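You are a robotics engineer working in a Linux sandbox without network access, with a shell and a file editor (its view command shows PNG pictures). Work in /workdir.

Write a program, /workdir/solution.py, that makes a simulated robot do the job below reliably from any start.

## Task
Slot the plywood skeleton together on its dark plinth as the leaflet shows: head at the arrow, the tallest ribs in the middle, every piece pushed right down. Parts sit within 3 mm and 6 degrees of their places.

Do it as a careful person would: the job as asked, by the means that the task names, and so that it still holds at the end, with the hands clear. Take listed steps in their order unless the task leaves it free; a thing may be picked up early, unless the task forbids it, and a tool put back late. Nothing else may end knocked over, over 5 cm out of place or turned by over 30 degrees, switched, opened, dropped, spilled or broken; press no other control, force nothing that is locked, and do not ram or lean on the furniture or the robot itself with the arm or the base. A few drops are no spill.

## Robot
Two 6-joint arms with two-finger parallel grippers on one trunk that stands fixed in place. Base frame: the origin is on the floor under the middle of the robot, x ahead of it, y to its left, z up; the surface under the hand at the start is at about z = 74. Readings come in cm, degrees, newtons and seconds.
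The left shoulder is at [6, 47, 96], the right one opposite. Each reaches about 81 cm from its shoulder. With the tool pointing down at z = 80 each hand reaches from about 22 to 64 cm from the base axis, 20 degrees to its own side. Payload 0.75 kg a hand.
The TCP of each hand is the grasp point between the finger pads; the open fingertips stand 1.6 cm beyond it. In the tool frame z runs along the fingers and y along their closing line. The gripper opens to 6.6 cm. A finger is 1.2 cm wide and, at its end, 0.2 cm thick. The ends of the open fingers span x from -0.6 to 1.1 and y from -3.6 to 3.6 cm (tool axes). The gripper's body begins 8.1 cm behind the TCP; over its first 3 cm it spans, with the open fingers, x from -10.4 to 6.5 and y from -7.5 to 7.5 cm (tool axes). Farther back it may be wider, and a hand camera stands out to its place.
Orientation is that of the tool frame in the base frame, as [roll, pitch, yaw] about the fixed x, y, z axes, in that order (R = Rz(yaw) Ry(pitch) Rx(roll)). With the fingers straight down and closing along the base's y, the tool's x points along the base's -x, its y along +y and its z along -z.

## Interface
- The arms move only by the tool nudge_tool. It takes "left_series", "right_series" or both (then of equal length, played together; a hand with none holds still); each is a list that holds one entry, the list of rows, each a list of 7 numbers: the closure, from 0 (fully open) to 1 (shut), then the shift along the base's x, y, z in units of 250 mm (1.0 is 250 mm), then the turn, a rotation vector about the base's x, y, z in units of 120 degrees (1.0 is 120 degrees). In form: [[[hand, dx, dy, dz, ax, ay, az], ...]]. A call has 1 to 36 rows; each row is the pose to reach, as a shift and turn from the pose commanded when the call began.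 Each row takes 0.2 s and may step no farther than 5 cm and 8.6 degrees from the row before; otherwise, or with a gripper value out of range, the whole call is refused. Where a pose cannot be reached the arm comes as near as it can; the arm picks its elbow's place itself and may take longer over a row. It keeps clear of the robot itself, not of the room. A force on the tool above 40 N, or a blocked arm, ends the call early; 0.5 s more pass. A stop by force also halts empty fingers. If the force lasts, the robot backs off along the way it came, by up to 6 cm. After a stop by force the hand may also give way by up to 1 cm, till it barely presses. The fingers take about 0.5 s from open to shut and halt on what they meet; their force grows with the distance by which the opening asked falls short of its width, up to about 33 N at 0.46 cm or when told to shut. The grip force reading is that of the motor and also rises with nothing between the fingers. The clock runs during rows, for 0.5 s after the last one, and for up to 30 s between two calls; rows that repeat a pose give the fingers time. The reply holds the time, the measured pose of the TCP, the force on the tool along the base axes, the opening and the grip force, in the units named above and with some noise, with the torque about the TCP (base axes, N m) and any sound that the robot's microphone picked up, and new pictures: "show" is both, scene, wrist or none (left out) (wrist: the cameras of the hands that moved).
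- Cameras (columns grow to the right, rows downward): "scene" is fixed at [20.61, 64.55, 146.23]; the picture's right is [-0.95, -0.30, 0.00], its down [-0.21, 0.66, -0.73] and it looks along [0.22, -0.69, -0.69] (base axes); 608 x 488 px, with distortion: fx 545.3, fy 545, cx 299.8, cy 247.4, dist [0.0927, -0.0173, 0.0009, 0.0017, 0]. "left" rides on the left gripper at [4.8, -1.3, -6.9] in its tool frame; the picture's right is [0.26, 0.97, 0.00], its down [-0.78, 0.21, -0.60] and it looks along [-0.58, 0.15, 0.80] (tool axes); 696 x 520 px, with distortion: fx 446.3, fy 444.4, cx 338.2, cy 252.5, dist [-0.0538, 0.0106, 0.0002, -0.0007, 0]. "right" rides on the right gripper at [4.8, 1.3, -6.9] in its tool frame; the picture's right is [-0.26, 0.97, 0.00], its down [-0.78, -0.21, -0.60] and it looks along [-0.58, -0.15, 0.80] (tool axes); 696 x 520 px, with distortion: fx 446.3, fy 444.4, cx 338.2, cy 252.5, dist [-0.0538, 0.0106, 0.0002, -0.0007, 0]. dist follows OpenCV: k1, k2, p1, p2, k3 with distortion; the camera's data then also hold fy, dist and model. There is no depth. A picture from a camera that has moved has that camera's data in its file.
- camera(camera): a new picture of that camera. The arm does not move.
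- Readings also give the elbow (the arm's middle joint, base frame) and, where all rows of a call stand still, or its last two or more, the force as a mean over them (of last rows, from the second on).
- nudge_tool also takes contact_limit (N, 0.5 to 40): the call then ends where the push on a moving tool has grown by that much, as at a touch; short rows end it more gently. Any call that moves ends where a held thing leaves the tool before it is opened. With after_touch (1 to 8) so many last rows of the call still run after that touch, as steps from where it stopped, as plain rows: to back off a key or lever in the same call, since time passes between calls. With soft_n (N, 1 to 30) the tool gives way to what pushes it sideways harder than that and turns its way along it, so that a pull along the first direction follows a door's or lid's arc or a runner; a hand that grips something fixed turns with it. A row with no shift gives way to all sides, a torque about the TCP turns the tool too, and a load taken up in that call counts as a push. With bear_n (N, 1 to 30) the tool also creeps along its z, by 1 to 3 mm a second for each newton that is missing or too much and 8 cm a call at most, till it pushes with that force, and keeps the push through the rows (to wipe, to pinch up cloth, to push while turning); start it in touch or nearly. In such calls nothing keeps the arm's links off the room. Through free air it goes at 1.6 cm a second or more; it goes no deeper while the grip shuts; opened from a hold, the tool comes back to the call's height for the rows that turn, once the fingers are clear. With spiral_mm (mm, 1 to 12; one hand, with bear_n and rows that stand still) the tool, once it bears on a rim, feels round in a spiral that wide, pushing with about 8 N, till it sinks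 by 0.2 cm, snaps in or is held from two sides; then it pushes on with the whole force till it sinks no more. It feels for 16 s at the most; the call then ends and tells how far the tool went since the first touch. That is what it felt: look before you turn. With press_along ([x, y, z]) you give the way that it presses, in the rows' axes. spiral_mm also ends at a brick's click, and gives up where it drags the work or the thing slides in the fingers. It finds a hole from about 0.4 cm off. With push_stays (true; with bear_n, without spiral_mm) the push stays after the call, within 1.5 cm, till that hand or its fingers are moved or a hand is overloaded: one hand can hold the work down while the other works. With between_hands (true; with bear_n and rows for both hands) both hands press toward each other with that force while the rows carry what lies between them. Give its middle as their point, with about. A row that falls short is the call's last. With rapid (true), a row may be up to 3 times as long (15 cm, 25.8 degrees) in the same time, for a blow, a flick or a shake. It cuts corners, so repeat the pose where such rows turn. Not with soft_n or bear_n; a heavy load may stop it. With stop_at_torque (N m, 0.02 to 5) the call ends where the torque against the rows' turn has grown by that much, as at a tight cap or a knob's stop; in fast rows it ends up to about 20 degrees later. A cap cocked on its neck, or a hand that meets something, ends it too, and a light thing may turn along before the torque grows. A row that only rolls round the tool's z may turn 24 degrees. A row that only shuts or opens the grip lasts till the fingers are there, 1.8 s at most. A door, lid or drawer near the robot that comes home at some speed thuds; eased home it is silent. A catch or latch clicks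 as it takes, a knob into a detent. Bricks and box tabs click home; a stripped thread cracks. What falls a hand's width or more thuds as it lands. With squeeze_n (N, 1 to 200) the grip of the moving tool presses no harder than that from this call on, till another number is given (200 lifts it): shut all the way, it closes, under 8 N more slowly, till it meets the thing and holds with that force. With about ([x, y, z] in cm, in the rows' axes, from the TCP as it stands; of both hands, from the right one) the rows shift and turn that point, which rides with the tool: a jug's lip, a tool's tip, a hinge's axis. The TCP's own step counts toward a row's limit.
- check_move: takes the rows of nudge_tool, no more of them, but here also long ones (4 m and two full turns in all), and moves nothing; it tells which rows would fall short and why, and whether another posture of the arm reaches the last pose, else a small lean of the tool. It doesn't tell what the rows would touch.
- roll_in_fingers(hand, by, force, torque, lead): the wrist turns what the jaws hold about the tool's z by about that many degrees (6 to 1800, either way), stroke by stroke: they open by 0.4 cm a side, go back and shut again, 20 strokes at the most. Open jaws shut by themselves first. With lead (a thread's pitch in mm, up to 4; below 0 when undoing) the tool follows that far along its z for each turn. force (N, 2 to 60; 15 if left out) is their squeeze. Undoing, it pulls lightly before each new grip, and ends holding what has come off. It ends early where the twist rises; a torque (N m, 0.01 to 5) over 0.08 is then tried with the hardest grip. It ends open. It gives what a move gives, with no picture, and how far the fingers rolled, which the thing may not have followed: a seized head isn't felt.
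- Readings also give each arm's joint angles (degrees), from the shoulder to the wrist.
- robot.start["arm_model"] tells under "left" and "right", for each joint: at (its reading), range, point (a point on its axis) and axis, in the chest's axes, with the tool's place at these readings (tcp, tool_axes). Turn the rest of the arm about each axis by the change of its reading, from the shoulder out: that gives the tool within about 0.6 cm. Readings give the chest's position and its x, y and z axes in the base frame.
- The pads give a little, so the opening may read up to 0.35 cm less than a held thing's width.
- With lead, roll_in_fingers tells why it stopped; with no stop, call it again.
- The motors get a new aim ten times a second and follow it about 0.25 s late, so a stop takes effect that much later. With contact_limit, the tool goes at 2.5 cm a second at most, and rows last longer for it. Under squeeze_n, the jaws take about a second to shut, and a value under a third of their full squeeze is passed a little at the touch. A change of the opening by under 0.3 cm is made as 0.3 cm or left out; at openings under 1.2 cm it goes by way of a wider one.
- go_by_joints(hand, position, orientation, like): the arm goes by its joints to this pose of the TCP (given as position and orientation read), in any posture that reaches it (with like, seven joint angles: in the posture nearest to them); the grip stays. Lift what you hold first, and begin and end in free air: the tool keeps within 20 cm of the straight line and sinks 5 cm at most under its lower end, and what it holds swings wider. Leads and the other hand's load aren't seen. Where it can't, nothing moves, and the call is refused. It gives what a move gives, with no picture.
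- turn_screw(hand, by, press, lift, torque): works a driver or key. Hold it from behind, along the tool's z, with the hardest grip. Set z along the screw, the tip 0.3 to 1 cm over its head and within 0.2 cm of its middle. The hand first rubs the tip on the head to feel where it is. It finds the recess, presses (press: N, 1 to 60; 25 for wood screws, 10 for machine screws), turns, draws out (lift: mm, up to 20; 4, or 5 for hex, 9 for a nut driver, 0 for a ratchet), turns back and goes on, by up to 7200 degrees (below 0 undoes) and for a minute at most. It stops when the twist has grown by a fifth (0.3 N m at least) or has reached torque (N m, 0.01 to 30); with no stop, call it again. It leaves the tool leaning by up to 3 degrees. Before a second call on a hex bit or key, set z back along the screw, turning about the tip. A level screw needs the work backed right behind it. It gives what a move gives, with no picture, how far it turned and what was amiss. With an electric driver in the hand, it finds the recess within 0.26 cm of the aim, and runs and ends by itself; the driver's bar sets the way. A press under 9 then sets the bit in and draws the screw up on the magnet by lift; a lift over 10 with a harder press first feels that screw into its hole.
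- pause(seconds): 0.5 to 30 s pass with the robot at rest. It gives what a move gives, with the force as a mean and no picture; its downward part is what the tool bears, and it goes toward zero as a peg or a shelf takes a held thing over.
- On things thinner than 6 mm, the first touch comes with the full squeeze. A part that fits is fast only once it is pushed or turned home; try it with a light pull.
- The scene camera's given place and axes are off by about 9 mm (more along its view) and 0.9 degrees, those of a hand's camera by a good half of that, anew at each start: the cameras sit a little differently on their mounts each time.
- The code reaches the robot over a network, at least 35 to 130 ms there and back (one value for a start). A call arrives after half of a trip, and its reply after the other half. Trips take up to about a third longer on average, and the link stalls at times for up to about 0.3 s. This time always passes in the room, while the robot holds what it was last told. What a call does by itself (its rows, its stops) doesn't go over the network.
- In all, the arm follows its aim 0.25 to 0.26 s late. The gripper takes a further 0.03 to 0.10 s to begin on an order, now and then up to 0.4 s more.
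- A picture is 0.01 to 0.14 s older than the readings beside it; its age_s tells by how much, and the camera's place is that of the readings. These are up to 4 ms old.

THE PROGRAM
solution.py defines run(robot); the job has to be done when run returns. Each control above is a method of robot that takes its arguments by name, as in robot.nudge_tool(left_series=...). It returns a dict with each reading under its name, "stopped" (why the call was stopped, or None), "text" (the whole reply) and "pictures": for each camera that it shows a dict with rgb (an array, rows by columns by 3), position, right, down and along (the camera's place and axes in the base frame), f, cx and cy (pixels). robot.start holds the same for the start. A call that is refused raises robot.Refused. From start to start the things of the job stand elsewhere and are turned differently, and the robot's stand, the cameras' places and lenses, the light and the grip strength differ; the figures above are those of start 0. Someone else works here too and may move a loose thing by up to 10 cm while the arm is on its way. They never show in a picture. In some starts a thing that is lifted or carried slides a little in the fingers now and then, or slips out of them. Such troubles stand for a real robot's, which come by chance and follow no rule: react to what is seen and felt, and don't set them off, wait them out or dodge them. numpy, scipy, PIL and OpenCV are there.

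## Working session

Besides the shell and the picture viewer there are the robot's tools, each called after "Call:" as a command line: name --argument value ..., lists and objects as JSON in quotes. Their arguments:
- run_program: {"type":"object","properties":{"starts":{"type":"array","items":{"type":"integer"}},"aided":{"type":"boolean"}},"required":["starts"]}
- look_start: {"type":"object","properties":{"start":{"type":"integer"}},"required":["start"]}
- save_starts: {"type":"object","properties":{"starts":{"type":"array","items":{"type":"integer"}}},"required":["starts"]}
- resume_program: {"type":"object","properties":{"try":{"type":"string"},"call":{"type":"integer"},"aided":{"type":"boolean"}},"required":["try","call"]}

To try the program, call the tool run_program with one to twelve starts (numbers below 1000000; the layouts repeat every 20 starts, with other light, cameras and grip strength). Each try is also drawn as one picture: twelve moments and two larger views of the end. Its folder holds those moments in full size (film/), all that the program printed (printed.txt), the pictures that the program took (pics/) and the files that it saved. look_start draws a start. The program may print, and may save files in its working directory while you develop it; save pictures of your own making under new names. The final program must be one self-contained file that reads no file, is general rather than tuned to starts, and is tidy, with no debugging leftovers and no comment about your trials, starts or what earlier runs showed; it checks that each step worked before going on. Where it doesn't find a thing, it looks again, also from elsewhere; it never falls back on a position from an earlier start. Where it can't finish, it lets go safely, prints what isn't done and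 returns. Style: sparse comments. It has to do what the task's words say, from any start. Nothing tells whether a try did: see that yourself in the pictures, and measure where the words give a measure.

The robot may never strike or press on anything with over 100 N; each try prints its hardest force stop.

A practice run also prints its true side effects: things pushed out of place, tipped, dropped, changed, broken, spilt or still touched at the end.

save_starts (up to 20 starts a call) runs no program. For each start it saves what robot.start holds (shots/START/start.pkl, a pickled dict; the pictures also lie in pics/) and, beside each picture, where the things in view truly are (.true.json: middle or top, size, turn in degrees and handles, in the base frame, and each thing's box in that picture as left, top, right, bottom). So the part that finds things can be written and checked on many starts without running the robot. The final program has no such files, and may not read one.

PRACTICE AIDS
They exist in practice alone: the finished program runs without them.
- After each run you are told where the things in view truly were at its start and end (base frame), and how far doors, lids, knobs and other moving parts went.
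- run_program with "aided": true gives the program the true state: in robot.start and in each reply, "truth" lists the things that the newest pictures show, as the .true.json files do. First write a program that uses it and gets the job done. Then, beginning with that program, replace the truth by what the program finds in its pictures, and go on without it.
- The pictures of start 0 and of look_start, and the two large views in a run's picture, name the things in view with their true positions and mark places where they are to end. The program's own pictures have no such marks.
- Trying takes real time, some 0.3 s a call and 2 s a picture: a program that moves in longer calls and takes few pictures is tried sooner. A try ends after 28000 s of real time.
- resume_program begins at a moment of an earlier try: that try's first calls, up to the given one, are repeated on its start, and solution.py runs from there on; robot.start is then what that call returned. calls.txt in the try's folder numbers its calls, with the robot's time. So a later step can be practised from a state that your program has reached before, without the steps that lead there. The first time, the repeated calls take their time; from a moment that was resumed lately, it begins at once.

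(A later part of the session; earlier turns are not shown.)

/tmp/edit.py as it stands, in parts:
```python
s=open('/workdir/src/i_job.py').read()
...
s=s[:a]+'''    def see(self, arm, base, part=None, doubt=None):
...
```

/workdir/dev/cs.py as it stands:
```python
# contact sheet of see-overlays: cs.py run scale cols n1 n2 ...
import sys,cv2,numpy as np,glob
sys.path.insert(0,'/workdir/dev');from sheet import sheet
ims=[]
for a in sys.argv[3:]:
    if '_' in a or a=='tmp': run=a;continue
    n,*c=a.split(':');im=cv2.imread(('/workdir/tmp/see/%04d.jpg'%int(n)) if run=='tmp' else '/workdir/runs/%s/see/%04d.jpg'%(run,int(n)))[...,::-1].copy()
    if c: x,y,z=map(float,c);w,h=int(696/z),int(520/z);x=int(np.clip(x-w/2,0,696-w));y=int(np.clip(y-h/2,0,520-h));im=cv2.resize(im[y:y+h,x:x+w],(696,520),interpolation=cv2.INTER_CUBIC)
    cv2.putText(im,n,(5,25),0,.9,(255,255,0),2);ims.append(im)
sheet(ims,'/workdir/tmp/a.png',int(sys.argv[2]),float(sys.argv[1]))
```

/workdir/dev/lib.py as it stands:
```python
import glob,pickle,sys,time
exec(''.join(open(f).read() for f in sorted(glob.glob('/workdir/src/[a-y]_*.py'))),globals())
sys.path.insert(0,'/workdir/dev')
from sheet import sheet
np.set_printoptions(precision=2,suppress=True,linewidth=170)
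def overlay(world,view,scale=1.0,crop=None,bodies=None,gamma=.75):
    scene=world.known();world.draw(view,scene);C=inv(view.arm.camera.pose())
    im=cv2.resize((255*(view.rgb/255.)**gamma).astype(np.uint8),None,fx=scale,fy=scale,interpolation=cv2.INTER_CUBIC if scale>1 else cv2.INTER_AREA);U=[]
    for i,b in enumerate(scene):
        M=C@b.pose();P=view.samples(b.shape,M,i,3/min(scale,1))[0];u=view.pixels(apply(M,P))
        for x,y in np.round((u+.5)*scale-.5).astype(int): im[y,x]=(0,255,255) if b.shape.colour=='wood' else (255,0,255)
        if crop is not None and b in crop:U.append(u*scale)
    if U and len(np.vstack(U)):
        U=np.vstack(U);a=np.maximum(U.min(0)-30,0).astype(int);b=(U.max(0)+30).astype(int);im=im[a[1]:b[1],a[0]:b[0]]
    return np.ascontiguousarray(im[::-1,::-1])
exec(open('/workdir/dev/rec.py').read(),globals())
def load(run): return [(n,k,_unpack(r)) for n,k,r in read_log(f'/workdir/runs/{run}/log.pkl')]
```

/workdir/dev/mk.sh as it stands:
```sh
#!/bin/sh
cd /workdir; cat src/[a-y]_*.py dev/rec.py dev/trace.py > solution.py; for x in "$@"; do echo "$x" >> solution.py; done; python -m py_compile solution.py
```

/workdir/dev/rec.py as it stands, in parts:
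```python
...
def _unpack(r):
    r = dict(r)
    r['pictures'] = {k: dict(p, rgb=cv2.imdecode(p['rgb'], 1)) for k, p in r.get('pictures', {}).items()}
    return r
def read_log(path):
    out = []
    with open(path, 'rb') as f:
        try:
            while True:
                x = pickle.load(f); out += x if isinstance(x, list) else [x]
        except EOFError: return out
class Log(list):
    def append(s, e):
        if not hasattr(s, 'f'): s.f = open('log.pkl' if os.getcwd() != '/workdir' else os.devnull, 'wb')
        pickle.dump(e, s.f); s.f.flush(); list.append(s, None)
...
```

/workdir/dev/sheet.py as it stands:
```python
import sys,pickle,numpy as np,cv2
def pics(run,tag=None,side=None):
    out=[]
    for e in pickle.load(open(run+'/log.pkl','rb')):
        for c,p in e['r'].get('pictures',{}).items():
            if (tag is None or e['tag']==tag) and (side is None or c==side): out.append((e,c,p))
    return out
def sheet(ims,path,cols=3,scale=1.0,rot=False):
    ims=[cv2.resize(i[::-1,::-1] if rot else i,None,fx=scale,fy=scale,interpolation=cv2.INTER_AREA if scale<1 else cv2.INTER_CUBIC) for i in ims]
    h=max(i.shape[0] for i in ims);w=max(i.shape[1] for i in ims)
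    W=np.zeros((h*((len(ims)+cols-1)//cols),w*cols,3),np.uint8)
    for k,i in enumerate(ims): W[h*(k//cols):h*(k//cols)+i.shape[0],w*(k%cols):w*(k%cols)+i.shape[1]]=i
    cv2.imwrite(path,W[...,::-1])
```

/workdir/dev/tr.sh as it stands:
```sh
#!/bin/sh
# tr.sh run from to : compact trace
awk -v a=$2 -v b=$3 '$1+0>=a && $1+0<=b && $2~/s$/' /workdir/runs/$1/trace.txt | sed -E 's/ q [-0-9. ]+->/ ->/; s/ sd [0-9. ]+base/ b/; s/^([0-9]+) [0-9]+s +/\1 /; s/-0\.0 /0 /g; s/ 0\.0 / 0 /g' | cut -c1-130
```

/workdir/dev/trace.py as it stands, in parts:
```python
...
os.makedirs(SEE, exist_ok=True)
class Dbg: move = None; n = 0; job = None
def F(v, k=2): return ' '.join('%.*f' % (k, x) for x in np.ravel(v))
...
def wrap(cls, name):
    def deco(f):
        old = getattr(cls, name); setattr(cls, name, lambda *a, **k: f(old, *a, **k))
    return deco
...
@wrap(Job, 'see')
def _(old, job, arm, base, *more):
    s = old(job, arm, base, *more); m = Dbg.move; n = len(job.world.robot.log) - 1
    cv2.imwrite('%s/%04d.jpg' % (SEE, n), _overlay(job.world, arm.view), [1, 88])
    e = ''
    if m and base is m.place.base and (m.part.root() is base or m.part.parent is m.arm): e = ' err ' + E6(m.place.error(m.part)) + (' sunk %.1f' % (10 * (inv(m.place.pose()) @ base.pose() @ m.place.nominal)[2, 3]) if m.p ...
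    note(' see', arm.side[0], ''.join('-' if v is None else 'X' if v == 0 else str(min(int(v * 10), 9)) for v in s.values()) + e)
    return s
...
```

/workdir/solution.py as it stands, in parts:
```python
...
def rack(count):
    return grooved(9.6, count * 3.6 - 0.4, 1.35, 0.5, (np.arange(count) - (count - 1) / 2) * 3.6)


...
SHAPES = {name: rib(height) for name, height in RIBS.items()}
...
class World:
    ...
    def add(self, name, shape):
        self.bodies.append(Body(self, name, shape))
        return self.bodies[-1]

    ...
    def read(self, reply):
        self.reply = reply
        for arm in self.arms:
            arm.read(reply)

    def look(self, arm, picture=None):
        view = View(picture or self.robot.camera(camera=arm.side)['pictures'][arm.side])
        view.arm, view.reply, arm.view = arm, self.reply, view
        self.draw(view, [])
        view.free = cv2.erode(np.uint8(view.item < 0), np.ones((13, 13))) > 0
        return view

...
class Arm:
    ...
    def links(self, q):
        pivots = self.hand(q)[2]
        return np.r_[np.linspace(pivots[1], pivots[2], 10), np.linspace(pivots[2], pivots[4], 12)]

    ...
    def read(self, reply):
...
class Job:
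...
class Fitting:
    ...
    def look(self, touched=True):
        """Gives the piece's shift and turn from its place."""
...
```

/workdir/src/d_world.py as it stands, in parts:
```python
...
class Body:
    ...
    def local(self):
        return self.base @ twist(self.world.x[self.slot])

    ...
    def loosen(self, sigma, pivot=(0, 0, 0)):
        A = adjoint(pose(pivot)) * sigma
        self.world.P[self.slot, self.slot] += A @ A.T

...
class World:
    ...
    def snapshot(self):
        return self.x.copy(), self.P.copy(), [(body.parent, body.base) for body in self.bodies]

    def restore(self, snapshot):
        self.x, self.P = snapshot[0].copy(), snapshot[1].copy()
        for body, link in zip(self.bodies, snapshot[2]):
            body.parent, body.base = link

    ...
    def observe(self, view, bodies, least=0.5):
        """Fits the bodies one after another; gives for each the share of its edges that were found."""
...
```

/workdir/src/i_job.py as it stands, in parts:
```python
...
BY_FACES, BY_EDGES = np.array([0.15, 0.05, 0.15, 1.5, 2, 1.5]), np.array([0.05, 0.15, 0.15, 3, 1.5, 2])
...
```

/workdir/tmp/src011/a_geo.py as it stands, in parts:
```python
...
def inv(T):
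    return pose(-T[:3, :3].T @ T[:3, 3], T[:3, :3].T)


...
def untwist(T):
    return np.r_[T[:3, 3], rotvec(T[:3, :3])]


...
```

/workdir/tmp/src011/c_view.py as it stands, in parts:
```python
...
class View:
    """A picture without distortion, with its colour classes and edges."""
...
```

```bash
cd /workdir && ls runs/013_start4/film | tail -3; python dev/cs.py 0.9 2 013_start1 111 013_start4 220; python - <<'E'
import cv2,numpy as np
a=cv2.imread('/workdir/tmp/a.png'); f=cv2.imread('/workdir/runs/013_start4/film.png')[600:]
f=cv2.resize(f,(a.shape[1],int(f.shape[0]*a.shape[1]/f.shape[1])))
cv2.imwrite('/workdir/tmp/a.png',np.vstack([a,f]))
E
```

```text
09_240s.png
10_286s.png
11_329s.png
```

View /workdir/tmp/a.png

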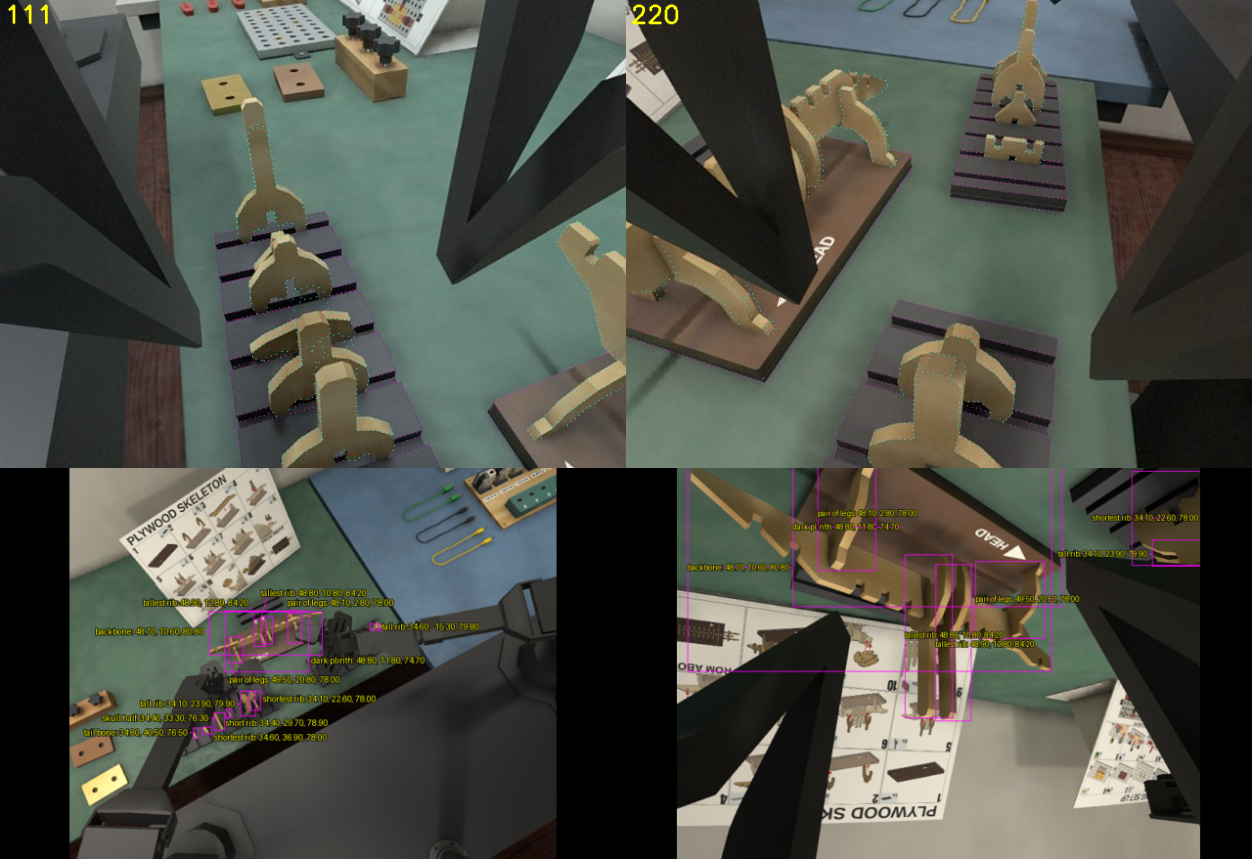

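```bash
cd /workdir && cat > dev/slides.py <<'E'
import sys,re,glob,numpy as np
def vec(s): return np.array([float(x) for x in s.replace('|',' ').split()[:6]])
for pat in sys.argv[1:]:
  for f in sorted(glob.glob(f'/workdir/runs/{pat}/trace.txt')):
    out=[];last=None;n=0
    for l in open(f):
        if 'PICK' in l: what=' '.join(l.split()[3:-1]);last=None;n+=1;k=0
        if '->' in l and ' mv' in l: last=vec(l.split('->')[1])
        elif ' see ' in l and ' err ' in l and last is not None:
            v=vec(l.split(' err ')[1].split(' s')[0]);d=v-last;k+=1
            if (abs(d[:3]).max()>(5 if k<=2 else 2.5) or abs(d[3:]).max()>3.5) and last[2]>(12 if 'legs' in what else 25): out.append(f'#{n} {what} @{l.split()[0]} k{k} {np.round(d,0).astype(int)}')
            last=v
    print(f.split('/')[-2],n,'; '.join(out))
E
python dev/slides.py '010_*' '011_*' '013_*' | cut -c1-420
```

```text
010_start14 11 #10 shortest rib Le(0,6)t20 @356 k1 [-1  3 -5  0  2  0]; #10 shortest rib Le(0,6)t20 @360 k4 [ 0 -1  5  0  0  0]
010_start3 12 
010_start9 1 
011_start0 18 #5 tallest rib Le(0,11)t45 @211 k7 [-1  4  1  5  1  0]; #14 tail bone Rf(0,3)t5 @514 k8 [ 1  1 -4 -2 -2  0]; #15 neck crosspiece Le(0,1)t30 @542 k1 [-2  3 -6  0  0 -2]; #16 skull half Lf(-1,2)t5 @570 k1 [-1 -6 -3  0  0  2]
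011_start14 19 
011_start3 7 
011_start5 18 #3 backbone Lf(-4,2)t30 @95 k1 [ 0 -1 -4  0  4  0]; #5 tallest rib Le(0,11)t30 @150 k1 [ 0  0 -5  0  0  1]; #10 shortest rib Lf(-2,4)t35 @306 k1 [-1  1 -4  1  6  0]
011_start7 11 #4 tallest rib Le(0,11)t10 @123 k1 [-1 -1 -7  0  0  0]
011_start9 15 
013_start1 5 
013_start10 7 #1 pair of legs Rf(0,4)t0 @47 k7 [1 2 3 0 0 0]
013_start11 9 #2 pair of legs Rf(0,4)t20 @74 k6 [-2  0  3  0  0  0]; #2 pair of legs Rf(0,4)t20 @104 k19 [1 3 4 1 0 0]; #3 backbone Lf(-6,2)t50 @134 k1 [-1 -1 -6  0  3  0]; #4 tallest rib Re(0,11)t15 @188 k9 [ 3  1  5  0 -2  0]; #5 tallest rib Le(0,11)t55 @220 k1 [-1  9 -1  6  1  1]; #5 tallest rib Le(0,11)t55 @221 k2 [ 0 -7  0 -5 -1  0]; #7 tall rib Re(0,9)t15 @301 k9 [2 1 3 0 0 0]; #8 short rib Re(0,7)t5 @333 k1 [-
013_start12 18 #12 tail bone Rf(0,3)t0 @366 k11 [ 2  5  6 -1  0 -1]; #16 skull half Lf(-1,2)t5 @503 k1 [-7 -1 -1 -1  0  0]; #16 skull half Lf(-1,2)t5 @504 k2 [ 6 -1  0  0  0  0]; #16 skull half Lf(-1,2)t5 @506 k3 [-6  0  0  0  0  0]; #16 skull half Lf(-1,2)t5 @507 k4 [ 6 -1 -2  0  0  0]; #18 skull half Lf(-1,2)t5 @570 k1 [ 4 -2  0  0  4  0]; #18 skull half Lf(-1,2)t5 @584 k7 [-2  1  3  0  0  0]; #18 skull half Lf(-1,
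013_start13 17 #3 backbone Lf(-2,2)t25 @96 k1 [-3 -2 -4 -1  4  0]; #4 tallest rib Le(0,11)t20 @149 k9 [ 3 -1  3  0 -1  0]; #7 tall rib Re(0,9)t35 @262 k9 [1 1 4 0 0 0]
013_start2 7 
013_start3 15 #2 pair of legs Rf(0,4)t5 @76 k7 [1 2 3 2 0 0]; #10 shortest rib Lf(2,4)t25 @373 k13 [-1  3 -6  0  0  0]; #10 shortest rib Lf(2,4)t25 @387 k17 [ 0  4 -3  0  0  0]; #10 shortest rib Lf(2,4)t25 @399 k22 [0 2 3 0 0 1]; #10 shortest rib Lf(2,4)t25 @401 k23 [ 0 -2 -3  0  0 -2]; #11 shortest rib Lf(2,4)t30 @447 k9 [-5  1 -4  0  0  0]; #13 tail bone Lf(0,3)t40 @553 k11 [ 0 -3  2  2  0  0]; #15 skull half Lf(-1
013_start4 7 #2 pair of legs Lf(0,4)t20 @108 k21 [ 0 -3  3 -2  0  0]
013_start6 7 #1 pair of legs Rf(0,4)t5 @44 k7 [1 2 4 2 0 0]; #2 pair of legs Lf(0,4)t20 @83 k6 [ 2 -2  4  0  0 -1]; #5 tallest rib Le(0,11)t40 @180 k1 [-2  3 -1  1  0  4]; #5 tallest rib Le(0,11)t40 @201 k9 [ 2 -3  5  0  0  0]
013_start8 5 
```

```bash
cd /workdir && dev/tr.sh 013_start11 55 108 | grep -v "mv1 "; dev/tr.sh 013_start13 125 152 | grep -v "mv1 "
```

```text
60 gap 0.51 -0.9 0 -1.1 |0.0 -0.1 0.0
60 PUT plinth -9.0 0.0
61 mv15 lag 2.4 -2.6 0.8 -> 1.9 -0.4 25.4 |9.6 0 -0.3
61 vantage yaw -110 dip 42 dist 27
63 see r 9-8 err 0.3 -2.4 22.6 |9.0 0.3 -0.7 b 48.82 -12.11 -82.1
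64 see l 988 err 0.3 -2.2 22.2 |9.0 0.3 -0.7 b 48.86 -12.17 -82.2
66 see r 9-8 err -2.1 4.1 14.2 |10.2 -0.1 0.4 b 48.85 -12.16 -82.1
67 see l 979 err -2.8 4.6 13.7 |9.9 -0.2 0.5 b 48.90 -12.19 -82.2
70 mv5 lag 1.2 2.9 4.7 -> 1.8 -1.2 9.7 |10.1 -0.3 0.3
71 see l 6X9 err 5.0 -0.6 10.2 |10.3 -0.2 0.3 b 48.58 -12.27 -82.3
72 vantage yaw -71 dip 28 dist 27
74 see r 9-8 err 2.9 0.1 17.4 |10.7 -0.4 0.1 b 48.88 -12.17 -82.4
75 see l 678 err 3.3 2.0 15.8 |9.8 -0.6 0.4 b 48.90 -12.30 -82.1
77 see r 9-7 err 0.5 1.5 16.1 |10.9 -0.3 -0.5 b 48.89 -12.29 -82.2
78 see l 678 err 0.4 2.8 14.4 |10.1 0 0 b 48.88 -12.29 -82.2
79 mv5 lag -0.1 1.9 2.5 -> 0.4 -2.0 7.5 |10.1 -0.3 0.1
80 see l 879 err 0.7 -6.2 8.0 |10.3 -0.4 -0.1 b 48.81 -11.80 -82.2
81 mv2 lag 0.6 0.2 1.1 -> 1.3 -6.1 15.1 |10.1 -0.4 -0.1
83 see r X-7 err 2.4 3.1 15.8 |10.7 -0.2 -0.2 b 48.80 -11.82 -82.2
84 see l 889 err 2.5 3.8 15.1 |10.6 -0.1 -0.1 b 48.78 -11.85 -82.2
89 mv5 lag -1.0 1.0 1.2 -> -0.9 -2.7 6.4 |10.3 -0.1 0.2
90 see l 678 err -0.9 1.8 6.9 |9.4 -0.2 0.2 b 48.90 -12.33 -82.1
92 see l 878 err -1.0 -8.2 8.4 |10.4 -0.7 0 b 48.81 -11.92 -82.2
93 mv2 lag 0.1 0 0.6 -> -0.7 -8.2 14.7 |10.6 -1.0 -0.1
94 mv2 lag -2.5 0.3 -2.2 -> -2.6 3.1 11.9 |9.9 0.1 -0.1
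95 see r 9-8 err -2.8 5.0 13.1 |11.3 0.2 -0.3 b 48.84 -11.98 -82.2
96 see l 998 err -2.4 5.0 12.7 |11.1 0.3 -0.3 b 48.85 -12.01 -82.2
98 mv5 lag -1.0 3.3 2.7 -> -0.5 -0.1 7.8 |10.7 -0.1 0.0
99 see l 798 err -0.2 3.3 7.7 |9.6 -0.2 0.2 b 48.92 -12.45 -82.0
101 see l 998 err -1.4 -2.1 9.0 |11.0 -0.8 0.3 b 48.84 -12.02 -82.2
102 vantage yaw -30 dip 28 dist 33
104 see r 9-8 err 0.5 -0.8 18.1 |12.0 -0.9 -0.2 b 48.83 -12.05 -82.1
105 see l 989 err 0.2 -0.9 18.4 |12.0 -0.8 0 b 48.87 -12.06 -82.0
107 see r 9-8 err -0.1 2.0 15.7 |9.9 -0.2 0.1 b 48.87 -12.07 -82.0
108 see l 988 err -0.2 2.0 15.7 |9.9 -0.2 0.2 b 48.87 -12.08 -82.0
126 gap 1.21 0 -0.3 0 |0.0 0 0.0
126 PUT plinth -1.0 0.0
127 mv19 lag -0.6 2.5 0.6 -> -0.8 2.6 43.7 |0.1 0 0.0
127 vantage yaw 33 dip 28 dist 27
129 see l 9--98 err -2.1 3.0 42.4 |0.0 0.3 0.8 b 47.78 6.76 -97.8
130 see r 98999 err -1.8 2.5 41.9 |0.3 0.3 0.9 b 47.75 6.76 -97.9
132 see l 9--98 err 0 -0.1 34.6 |-0.1 -0.1 -0.1 b 47.75 6.77 -97.9
133 see r 98889 err -0.2 -0.4 34.1 |0 -0.1 -0.1 b 47.76 6.78 -97.9
138 mv4 lag 1.4 -1.0 -0.9 -> 1.3 -1.1 16.1 |-0.2 0.2 0.2
139 see l 9--98 err 1.1 -0.2 15.4 |-0.4 0.1 0.1 b 47.77 6.76 -97.8
140 see r 98998 err 1.1 -0.2 16.2 |-0.2 0.2 0.1 b 47.79 6.76 -97.9
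144 mv5 lag 1.7 -5.8 8.0 -> 2.8 -7.4 9.1 |-1.4 -0.2 0.2
145 see l 98-99 err 0.8 -3.3 9.3 |1.8 0.8 0.7 b 47.80 6.79 -98.0
146 see r 98899 err 0.5 -2.7 9.9 |1.9 0.8 0.6 b 47.81 6.78 -97.9
147 mv5 lag 1.0 0.2 -3.1 -> 1.5 -2.4 30.0 |1.8 0.8 0.5
147 vantage yaw 72 dip 28 dist 27
149 see l 96-89 err 4.4 -3.1 33.2 |1.9 -0.1 0.4 b 47.75 6.82 -97.6
150 see r 98998 err 4.3 -3.4 32.8 |2.0 -0.1 0.4 b 47.77 6.84 -97.8
152 see l 98-98 err 2.4 -0.1 31.1 |0.1 -0.2 0.5 b 47.78 6.84 -97.8
```

```bash
cd /workdir && python dev/cs.py 0.75 3 013_start11 67:350:300:2 71:350:300:2 80:350:300:2 90:350:300:2 013_start13 140:350:280:2 146:350:280:2; dev/tr.sh 013_start13 140 145
```

```text
140 see r 98998 err 1.1 -0.2 16.2 |-0.2 0.2 0.1 b 47.79 6.76 -97.9
141 mv1 lag 0.9 0.4 -2.3 -> 0.8 0.8 13.7 |0.3 0.1 0.0
142 mv1 lag 0.9 -0.2 -1.9 -> 1.0 0 14.1 |0.1 0 0.0
143 mv1 lag 0.4 -0.1 -1.5 -> 0.3 0.1 14.5 |0.1 0.1 0.0
144 mv5 lag 1.7 -5.8 8.0 -> 2.8 -7.4 9.1 |-1.4 -0.2 0.2
145 see l 98-99 err 0.8 -3.3 9.3 |1.8 0.8 0.7 b 47.80 6.79 -98.0
```

View /workdir/tmp/a.png

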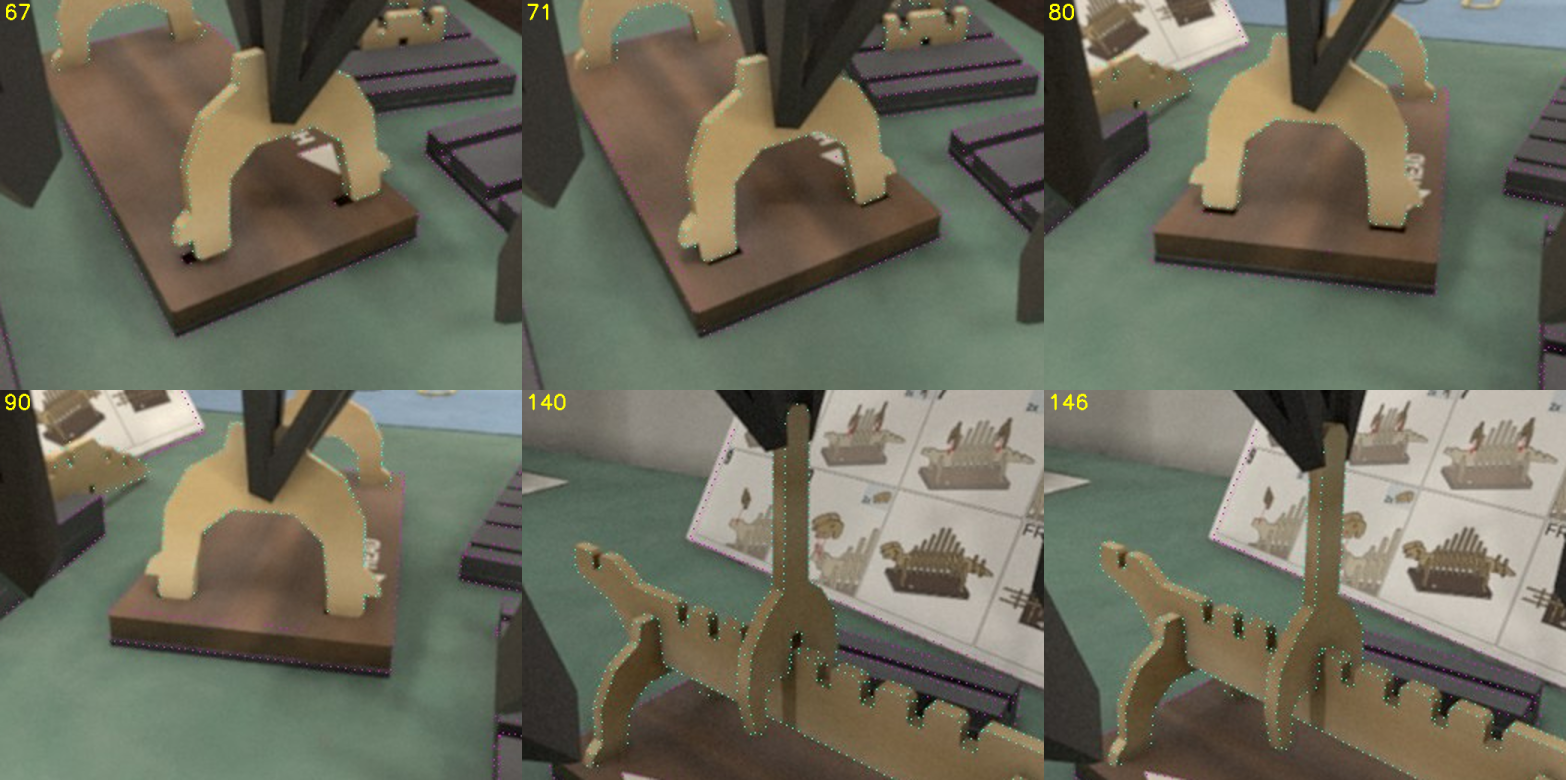

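```bash
cd /workdir && dev/tr.sh 013_start12 455 600 | grep -v "mv1 " | cut -c1-105 | head -75
```

```text
459 gap 4.88 0 0.3 -0.8 |0.1 0 -0.0
459 PUT plinth -13.4 0.0
460 mv19 lag -1.2 0.9 -1.2 -> -1.1 1.1 37.8 |0 -0.1 -0.1
460 vantage yaw 41 dip 42 dist 27
463 see l 98-89-8--887--8 err -2.6 3.0 38.0 |0.2 0 0 sunk 0.3 b 42.00 0.96 -82.5
464 see r 9899999--99---8 err -2.5 2.9 37.7 |0.3 0 0.1 sunk 0.2 b 41.98 0.96 -82.5
466 see l 98-87-9--999--8 err -0.6 1.7 26.8 |0.5 0.1 0.4 sunk 0.4 b 42.00 0.96 -82.5
467 see r 9899998--98---9 err -0.4 1.5 26.6 |0.5 0.1 0.5 sunk 0.2 b 42.00 0.97 -82.5
470 mv3 lag 0.6 -0.4 -0.6 -> 0.6 -0.4 16.4 |-0.1 0 0.3
471 see l 98-98-9--999--8 err 0.4 -0.1 16.5 |-0.2 -0.1 0.2 sunk 0.2 b 42.03 0.91 -82.5
472 see r 9899998--99---9 err 0 0 16.1 |-0.1 -0.2 0.2 sunk 0.3 b 42.00 0.95 -82.4
473 mv3 lag 0.4 -0.4 -0.8 -> 0.3 -0.5 10.7 |0 0.1 0.1
474 see l 98--9-9--87---8 err 0.3 -1.0 10.8 |0 0.1 0.1 sunk -0.1 b 41.97 0.97 -82.4
475 see r 9888998--98---9 err 0.4 -0.9 10.8 |0.1 0.1 0.2 sunk 0.1 b 42.00 0.97 -82.5
477 see l 98-99-8--98---8 err 0.2 -1.1 9.6 |-0.5 -0.1 -0.2 sunk -0.2 b 41.99 0.91 -82.5
478 see r 9798999--98---8 err 0.3 -0.9 9.5 |-0.5 -0.2 -0.2 sunk 0 b 42.01 0.95 -82.5
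479 mv2 lag 0.6 -0.1 -0.9 -> 0.5 -0.2 6.1 |0.0 -0.1 -0.1
480 see l 98-98-9--98---9 err 0.2 -0.3 6.7 |0.1 0 -0.2 sunk 0.2 b 42.04 0.99 -82.4
481 see r 9898999--98---9 err 0.3 -0.3 6.5 |0.2 0 -0.2 sunk 0 b 42.01 0.95 -82.5
482 mv2 lag 0.1 -1.0 -0.2 -> 0 -1.0 4.3 |-0.2 -0.1 -0.0
483 see l 98--9-9--98---8 err -0.2 -0.5 4.4 |-0.2 -0.1 -0.1 sunk -0.2 b 42.03 0.96 -82.4
484 see r 9799998--98---8 err -0.6 -0.4 3.8 |-0.3 -0.4 -0.1 sunk -0.1 b 42.00 0.98 -82.4
486 see l 98--9-8--98---8 err 0.2 -0.2 1.4 |0.0 0.2 0 sunk 0.1 b 41.95 0.97 -82.3
487 see r 9798998--98---8 err 0.4 -0.2 1.3 |0.3 0.4 -0.1 sunk 0.1 b 42.00 0.94 -82.5
490 see r 9898998--98---8 err 0.2 -0.2 -0.1 |0.4 -0.2 0.1 sunk -0.1 b 42.03 0.99 -82.6
490 PICK skull half Lf(-1,2)t5 c0.4
494 see l 79
500 gap 0.47 0.5 0 -0.3 |0.0 0 0.0
500 PUT plinth -13.4 1.4
501 mv24 lag 0.7 1.3 1.1 -> -1.2 1.1 40.1 |0.9 0 0.3
501 vantage yaw 20 dip 28 dist 27
503 see l 6X--6-----X5--X9 err -7.9 0 39.3 |-0.1 0.1 0.7 sunk -0.1 b 42.10 0.48 -82.6
504 see r 9889999--89---98 err -1.7 -0.6 39.3 |-0.1 -0.1 1.1 sunk 0.2 b 42.03 0.69 -82.8
505 mv2 lag -1.0 0 0.3 -> -0.1 -1.0 28.7 |-0.2 0.3 -0.1
506 see l 5X-X6-X---X6--X9 err -6.0 -0.6 28.6 |0.0 0.4 -0.5 sunk -0.1 b 42.03 0.69 -82.8
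507 see r 9899999--99---98 err -0.1 -1.1 27.0 |-0.2 0.6 -0.1 sunk 0.4 b 42.01 0.68 -82.7
512 mv3 lag -0.2 -0.1 -0.8 -> 0.2 -0.2 16.2 |0.0 -0.1 -0.2
513 see r 9889989--89---88 err 0 0.2 18.0 |0 -0.2 -0.1 sunk 0.3 b 41.96 0.67 -82.9
515 mv3 lag -0.7 0.2 -0.7 -> -0.2 -0.7 10.8 |-0.2 -0.1 -0.1
516 see r 9899989--99---98 err 0.1 -0.4 10.7 |0.1 0 0.1 sunk 0.4 b 42.00 0.70 -82.7
518 see r 9889989--99---87 err -0.1 0.1 7.8 |-0.5 -0.1 -0.3 sunk -0.2 b 42.04 0.70 -82.8
520 see r 9899989--99---98 err 0 0.6 7.6 |-0.8 0.2 -0.2 sunk -0.2 b 42.01 0.69 -82.8
521 mv2 lag 0.7 -0.5 2.0 -> 0.7 0.5 6.5 |0.0 0.1 -0.2
522 see r 9989999--99---98 err -0.1 0.4 6.1 |0.3 0 -0.2 sunk -0.5 b 42.02 0.70 -82.8
523 mv3 lag -0.7 -0.3 -1.1 -> 0.2 -0.8 0.9 |-0.2 0 -0.2
524 see r 9988899--99---98 err 0.2 0.4 0.8 |0 0 -0.1 sunk -0.9 b 42.02 0.71 -82.7
527 see r 9889999--89---X8 err -0.4 0.3 0.1 |-1.6 -3.8 0.9 sunk -0.4 b 42.03 0.69 -82.7
527 PICK skull half Rf(-0,3)t0 c0.8
530 see r 66
536 gap 0.47 -0.2 0 0.3 |0 0 -0.0
536 PUT rack 1.2 -12.6
538 mv33 lag -0.1 1.4 4.8 -> -0.1 4.4 28.9 |10.6 -0.1 0.4
538 vantage yaw -103 dip 28 dist 27
541 see r 87 err 4.0 5.2 25.0 |13.9 -2.6 -1.0 b 28.26 13.70 -0.8
542 see l 9X err 4.0 5.2 25.0 |13.9 -2.7 -1.0 b 28.27 13.70 -0.8
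543 mv2 lag 0.7 -1.7 -0.7 -> 0.8 1.1 12.9 |10.1 -0.1 -0.4
544 see r 76 err 0.5 1.2 13.0 |10.2 -0.2 -0.3 b 28.28 13.69 -0.8
545 see l 9X err 0.6 1.2 13.0 |10.2 -0.2 -0.3 b 28.28 13.69 -0.8
550 mv5 lag -0.3 3.1 3.9 -> -0.3 -0.7 8.5 |10.6 -0.2 -0.2
551 see l 9X err -0.1 -0.3 8.5 |10.6 -0.2 -0.2 b 28.27 13.66 -0.8
552 mv6 lag 0.9 1.8 4.5 -> 1.0 1.2 4.2 |0.3 0 -0.0
553 see l 9X err 0.9 1.4 4.2 |0.3 0 -0.1 b 28.27 13.65 -0.8
554 mv3 lag 0.2 1.2 1.9 -> 0.3 1.5 -1.1 |0.5 -0.2 -0.1
557 see l 9X err 0 0.0 0 |0.0 0 0 b 28.29 13.65 -0.8
557 PICK skull half Lf(-1,2)t5 c0.4
561 see l 76
566 gap 0.47 -0.4 0 -2.0 |0.0 0 0.0
566 PUT plinth -13.4 -1.4
567 mv24 lag 0.6 2.1 -0.1 -> -2.1 1.0 38.9 |0.7 0.2 0.0
567 vantage yaw 102 dip 42 dist 33
570 see l 98899-9--89---X95 err 1.9 -1.1 38.5 |0.4 4.3 -0.1 sunk 0.5 b 42.06 0.93 -82.6
571 see r 99999-9--89---886 err 2.2 -0.9 37.7 |0.1 4.2 -0.1 sunk 0 b 42.07 0.96 -82.6
572 mv2 lag -0.7 -0.4 -0.2 -> 0.2 -0.7 28.2 |0.2 0.3 0.1
573 see l 99999-9---8---X9X err 0.4 -0.8 28.4 |0.2 0.2 0.1 sunk 0.1 b 42.06 0.94 -82.6
574 see r 99999-9--89---996 err 0.4 -0.3 28.7 |-0.1 0.2 0.1 sunk 0.1 b 42.06 0.95 -82.5
```

```bash
cd /workdir && python dev/cs.py 0.75 3 013_start12 494 503 527:350:280:2 530 545:350:280:2.5 574:350:280:2.5
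```

```text
(no output)
```

View /workdir/tmp/a.png

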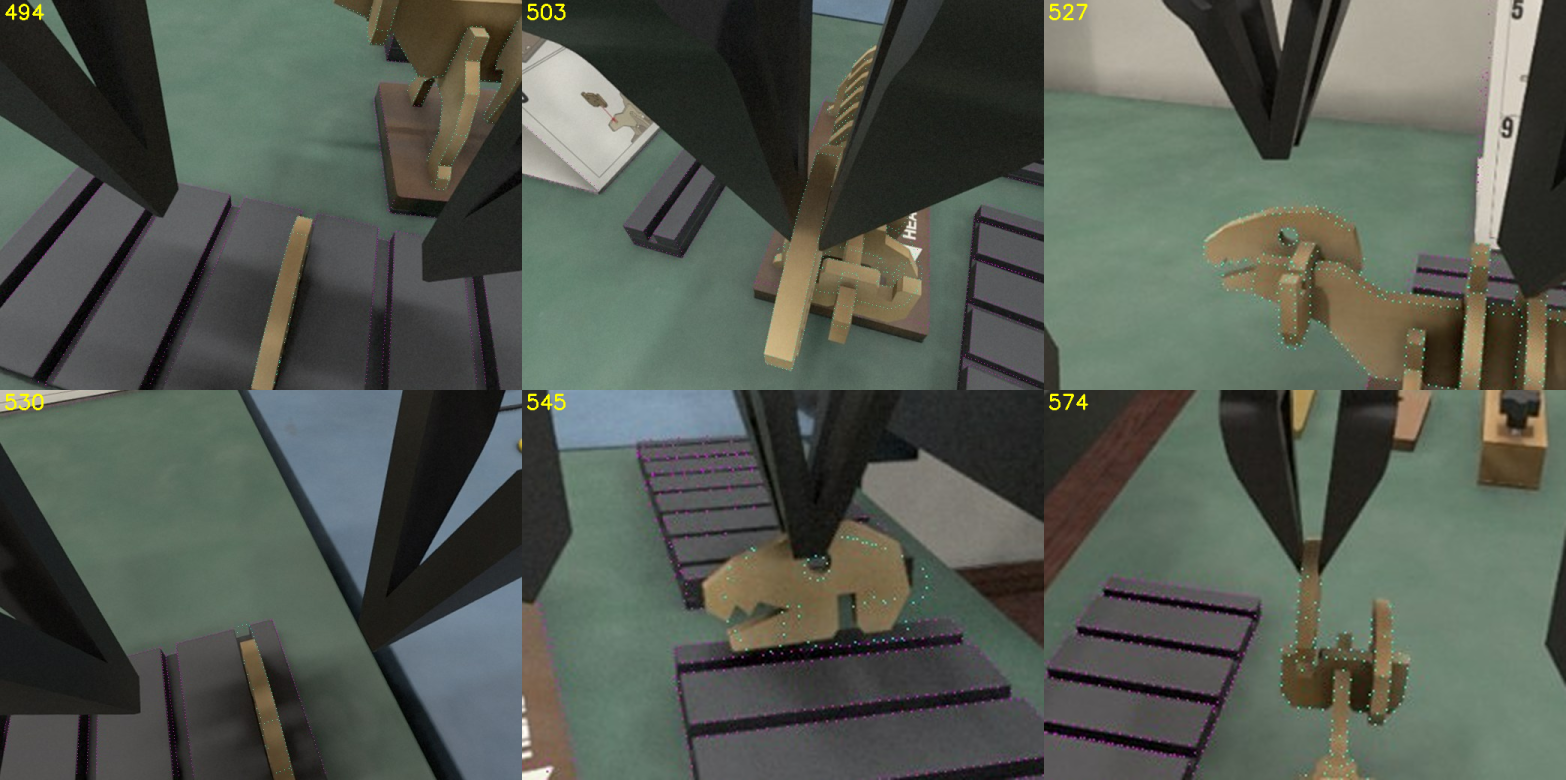

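```bash
cd /workdir
cat > dev/dump.py <<'E'

def _dump(job, f, tag):
    w = job.world; every = w.bodies + [w.table] + w.arms + [a.camera for a in w.arms]
    m = Dbg.move
    pickle.dump((len(w.robot.log), tag, w.x, w.P.astype(np.float32) * 1, [(b.name, b.slot, None if b.parent is None else every.index(b.parent), b.base, len(getattr(b.shape, 'grooves', []))) for b in w.bodies],
                 [None if p.part is None else w.bodies.index(p.part) for s in job.steps for p in s], m and (w.bodies.index(m.part), m.arm.side)), f); f.flush()
E
cat > dev/redump.py <<'E'
import sys,os
run=sys.argv[1];os.chdir('/workdir')
src=open(f'runs/{run}/solution.py').read()+open('dev/dump.py').read()+f'''
_sf=open('/workdir/runs/{run}/states.pkl','wb')
@wrap(Job,'see')
def _(old,job,arm,*a,**k): _dump(job,_sf,arm.side); return old(job,arm,*a,**k)
REPLAY=('/workdir/runs/{run}/log.pkl',None)
'''
g={'__name__':'x'};exec(src,g);g['run'](None)
E
cat > dev/state.py <<'E'
exec(open('/workdir/dev/lib.py').read(),globals())
_cache={}
def state(run,n):
    """job and view just before the see whose picture is call n"""
    if run not in _cache: _cache[run]=read_log(f'/workdir/runs/{run}/log.pkl'),{s[0]:s for s in read_states(run)}
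    log,S=_cache[run];_,side,x,P,links,seated,mv=S[n]
    class Rb: start=_unpack(log[0][2])
    job=Job(Rb);w=job.world
    for name,*_ in links[len(w.bodies):]: job.parts.append(w.add(name,SHAPES[name]))
    every=w.bodies+[w.table]+w.arms+[a.camera for a in w.arms]
    for b,(name,slot,par,base,g) in zip(w.bodies,links):
        assert b.slot==slot
        b.parent,b.base=None if par is None else every[par],base
        if name=='rack': b.shape=rack(g)
    w.read(next(e[2] for e in log[n::-1] if 'left_position' in e[2]))
    w.x=x.copy();P=P.astype(float);e,V=np.linalg.eigh((P+P.T)/2);w.P=(V*np.maximum(e,0))@V.T
    for p,i in zip([p for s in job.steps for p in s],seated): p.part=None if i is None else w.bodies[i]
    arm=w.arms[side=='right'];job.held=mv and w.bodies[mv[0]]
    return job,w.look(arm,_unpack(log[n][2])['pictures'][side])
def read_states(run):
    out=[]
    with open(f'/workdir/runs/{run}/states.pkl','rb') as f:
        try:
            while True: out.append(pickle.load(f))
        except EOFError: return out
E
python - <<'E'
s=open('/workdir/dev/trace.py').read()
s=s.replace("""def _(old, job, arm, base, *more):
    s = old""","""def _(old, job, arm, base, *more):
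    _dump(job, _sf, arm.side); s = old""").replace("class Dbg:","_sf = open('states.pkl' if os.getcwd() != '/workdir' else os.devnull, 'wb')\nclass Dbg:")
open('/workdir/dev/trace.py','w').write(s)
E
sed -i 's#dev/rec.py dev/trace.py#dev/rec.py dev/dump.py dev/trace.py#' dev/mk.sh
(python dev/redump.py 013_start12 & python dev/redump.py 013_start3; wait); (python dev/redump.py 013_start11 & python dev/redump.py 013_start2; wait); ls -la runs/013_start12/states.pkl
```

```text
x.Trouble: the skull half does not go in
real 205 cpu 217
x.Trouble: the skull half does not go in
real 224 cpu 222
x.Trouble: the right arm finds no free way
real 56 cpu 55
x.Trouble: the right arm finds no free way
real 76 cpu 91
-rw-r--r-- 1 agent agent 29755834 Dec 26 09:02 runs/013_start12/states.pkl
```

```bash
cd /workdir && cat > /tmp/t.py <<'E'
exec(open('/workdir/dev/state.py').read())
job,view=state('013_start12',545);w=job.world;p=job.held
print(w.observe(view,[job.racks[0],job.racks[1]]))
ims=[]
import types
for f in (1,2,4,6):
    s=w.snapshot();L=p.local()
    p.loosen(BY_FACES*f,(-.3,0,2.7))
    # instrumented
    old=View.search
    def search(v,*a):
        g=old(v,*a);print(' guess',g);return g
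    View.search=search
    r=w.observe(view,[p],0.0);View.search=old
    print(f,r.values(),untwist(inv(L)@p.local()));ims.append(overlay(w,view,3,[p]));w.restore(s)
sheet(ims,'tmp/a.png',4,1)
E
python /tmp/t.py; cat dev/sheet.py
```

```text
{<__main__.Body object at 0x7f9c11585bf0>: np.float64(0.9771528998242531), <__main__.Body object at 0x7f9c11585d00>: np.float64(0.8905109489051095)}
 guess [-0.21  0.04  0.27  0.02  2.42 -0.26]
1 dict_values([np.float64(0.2112676056338028)]) [-0.21  0.01  0.19  0.09  2.63 -0.28]
 guess [ 0.43  0.07  0.15 -0.53  2.89  0.19]
2 dict_values([np.float64(0.22666666666666666)]) [ 0.33 -0.07  0.16 -1.77  1.38  3.8 ]
 guess [ 0.43 -0.15  0.14 -4.28  2.92  0.41]
4 dict_values([np.float64(0.25)]) [ 0.35 -0.11  0.17 -3.46  1.    4.49]
 guess [ 0.41 -0.69 -0.04 -5.76  2.29  1.44]
6 dict_values([np.float64(0.26582278481012656)]) [ 0.52 -0.16  0.1  -0.69  1.85  1.65]
import sys,pickle,numpy as np,cv2
def pics(run,tag=None,side=None):
    out=[]
    for e in pickle.load(open(run+'/log.pkl','rb')):
        for c,p in e['r'].get('pictures',{}).items():
            if (tag is None or e['tag']==tag) and (side is None or c==side): out.append((e,c,p))
    return out
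def sheet(ims,path,cols=3,scale=1.0,rot=False):
    ims=[cv2.resize(i[::-1,::-1] if rot else i,None,fx=scale,fy=scale,interpolation=cv2.INTER_AREA if scale<1 else cv2.INTER_CUBIC) for i in ims]
    h=max(i.shape[0] for i in ims);w=max(i.shape[1] for i in ims)
    W=np.zeros((h*((len(ims)+cols-1)//cols),w*cols,3),np.uint8)
    for k,i in enumerate(ims): W[h*(k//cols):h*(k//cols)+i.shape[0],w*(k%cols):w*(k%cols)+i.shape[1]]=i
    cv2.imwrite(path,W[...,::-1])
```

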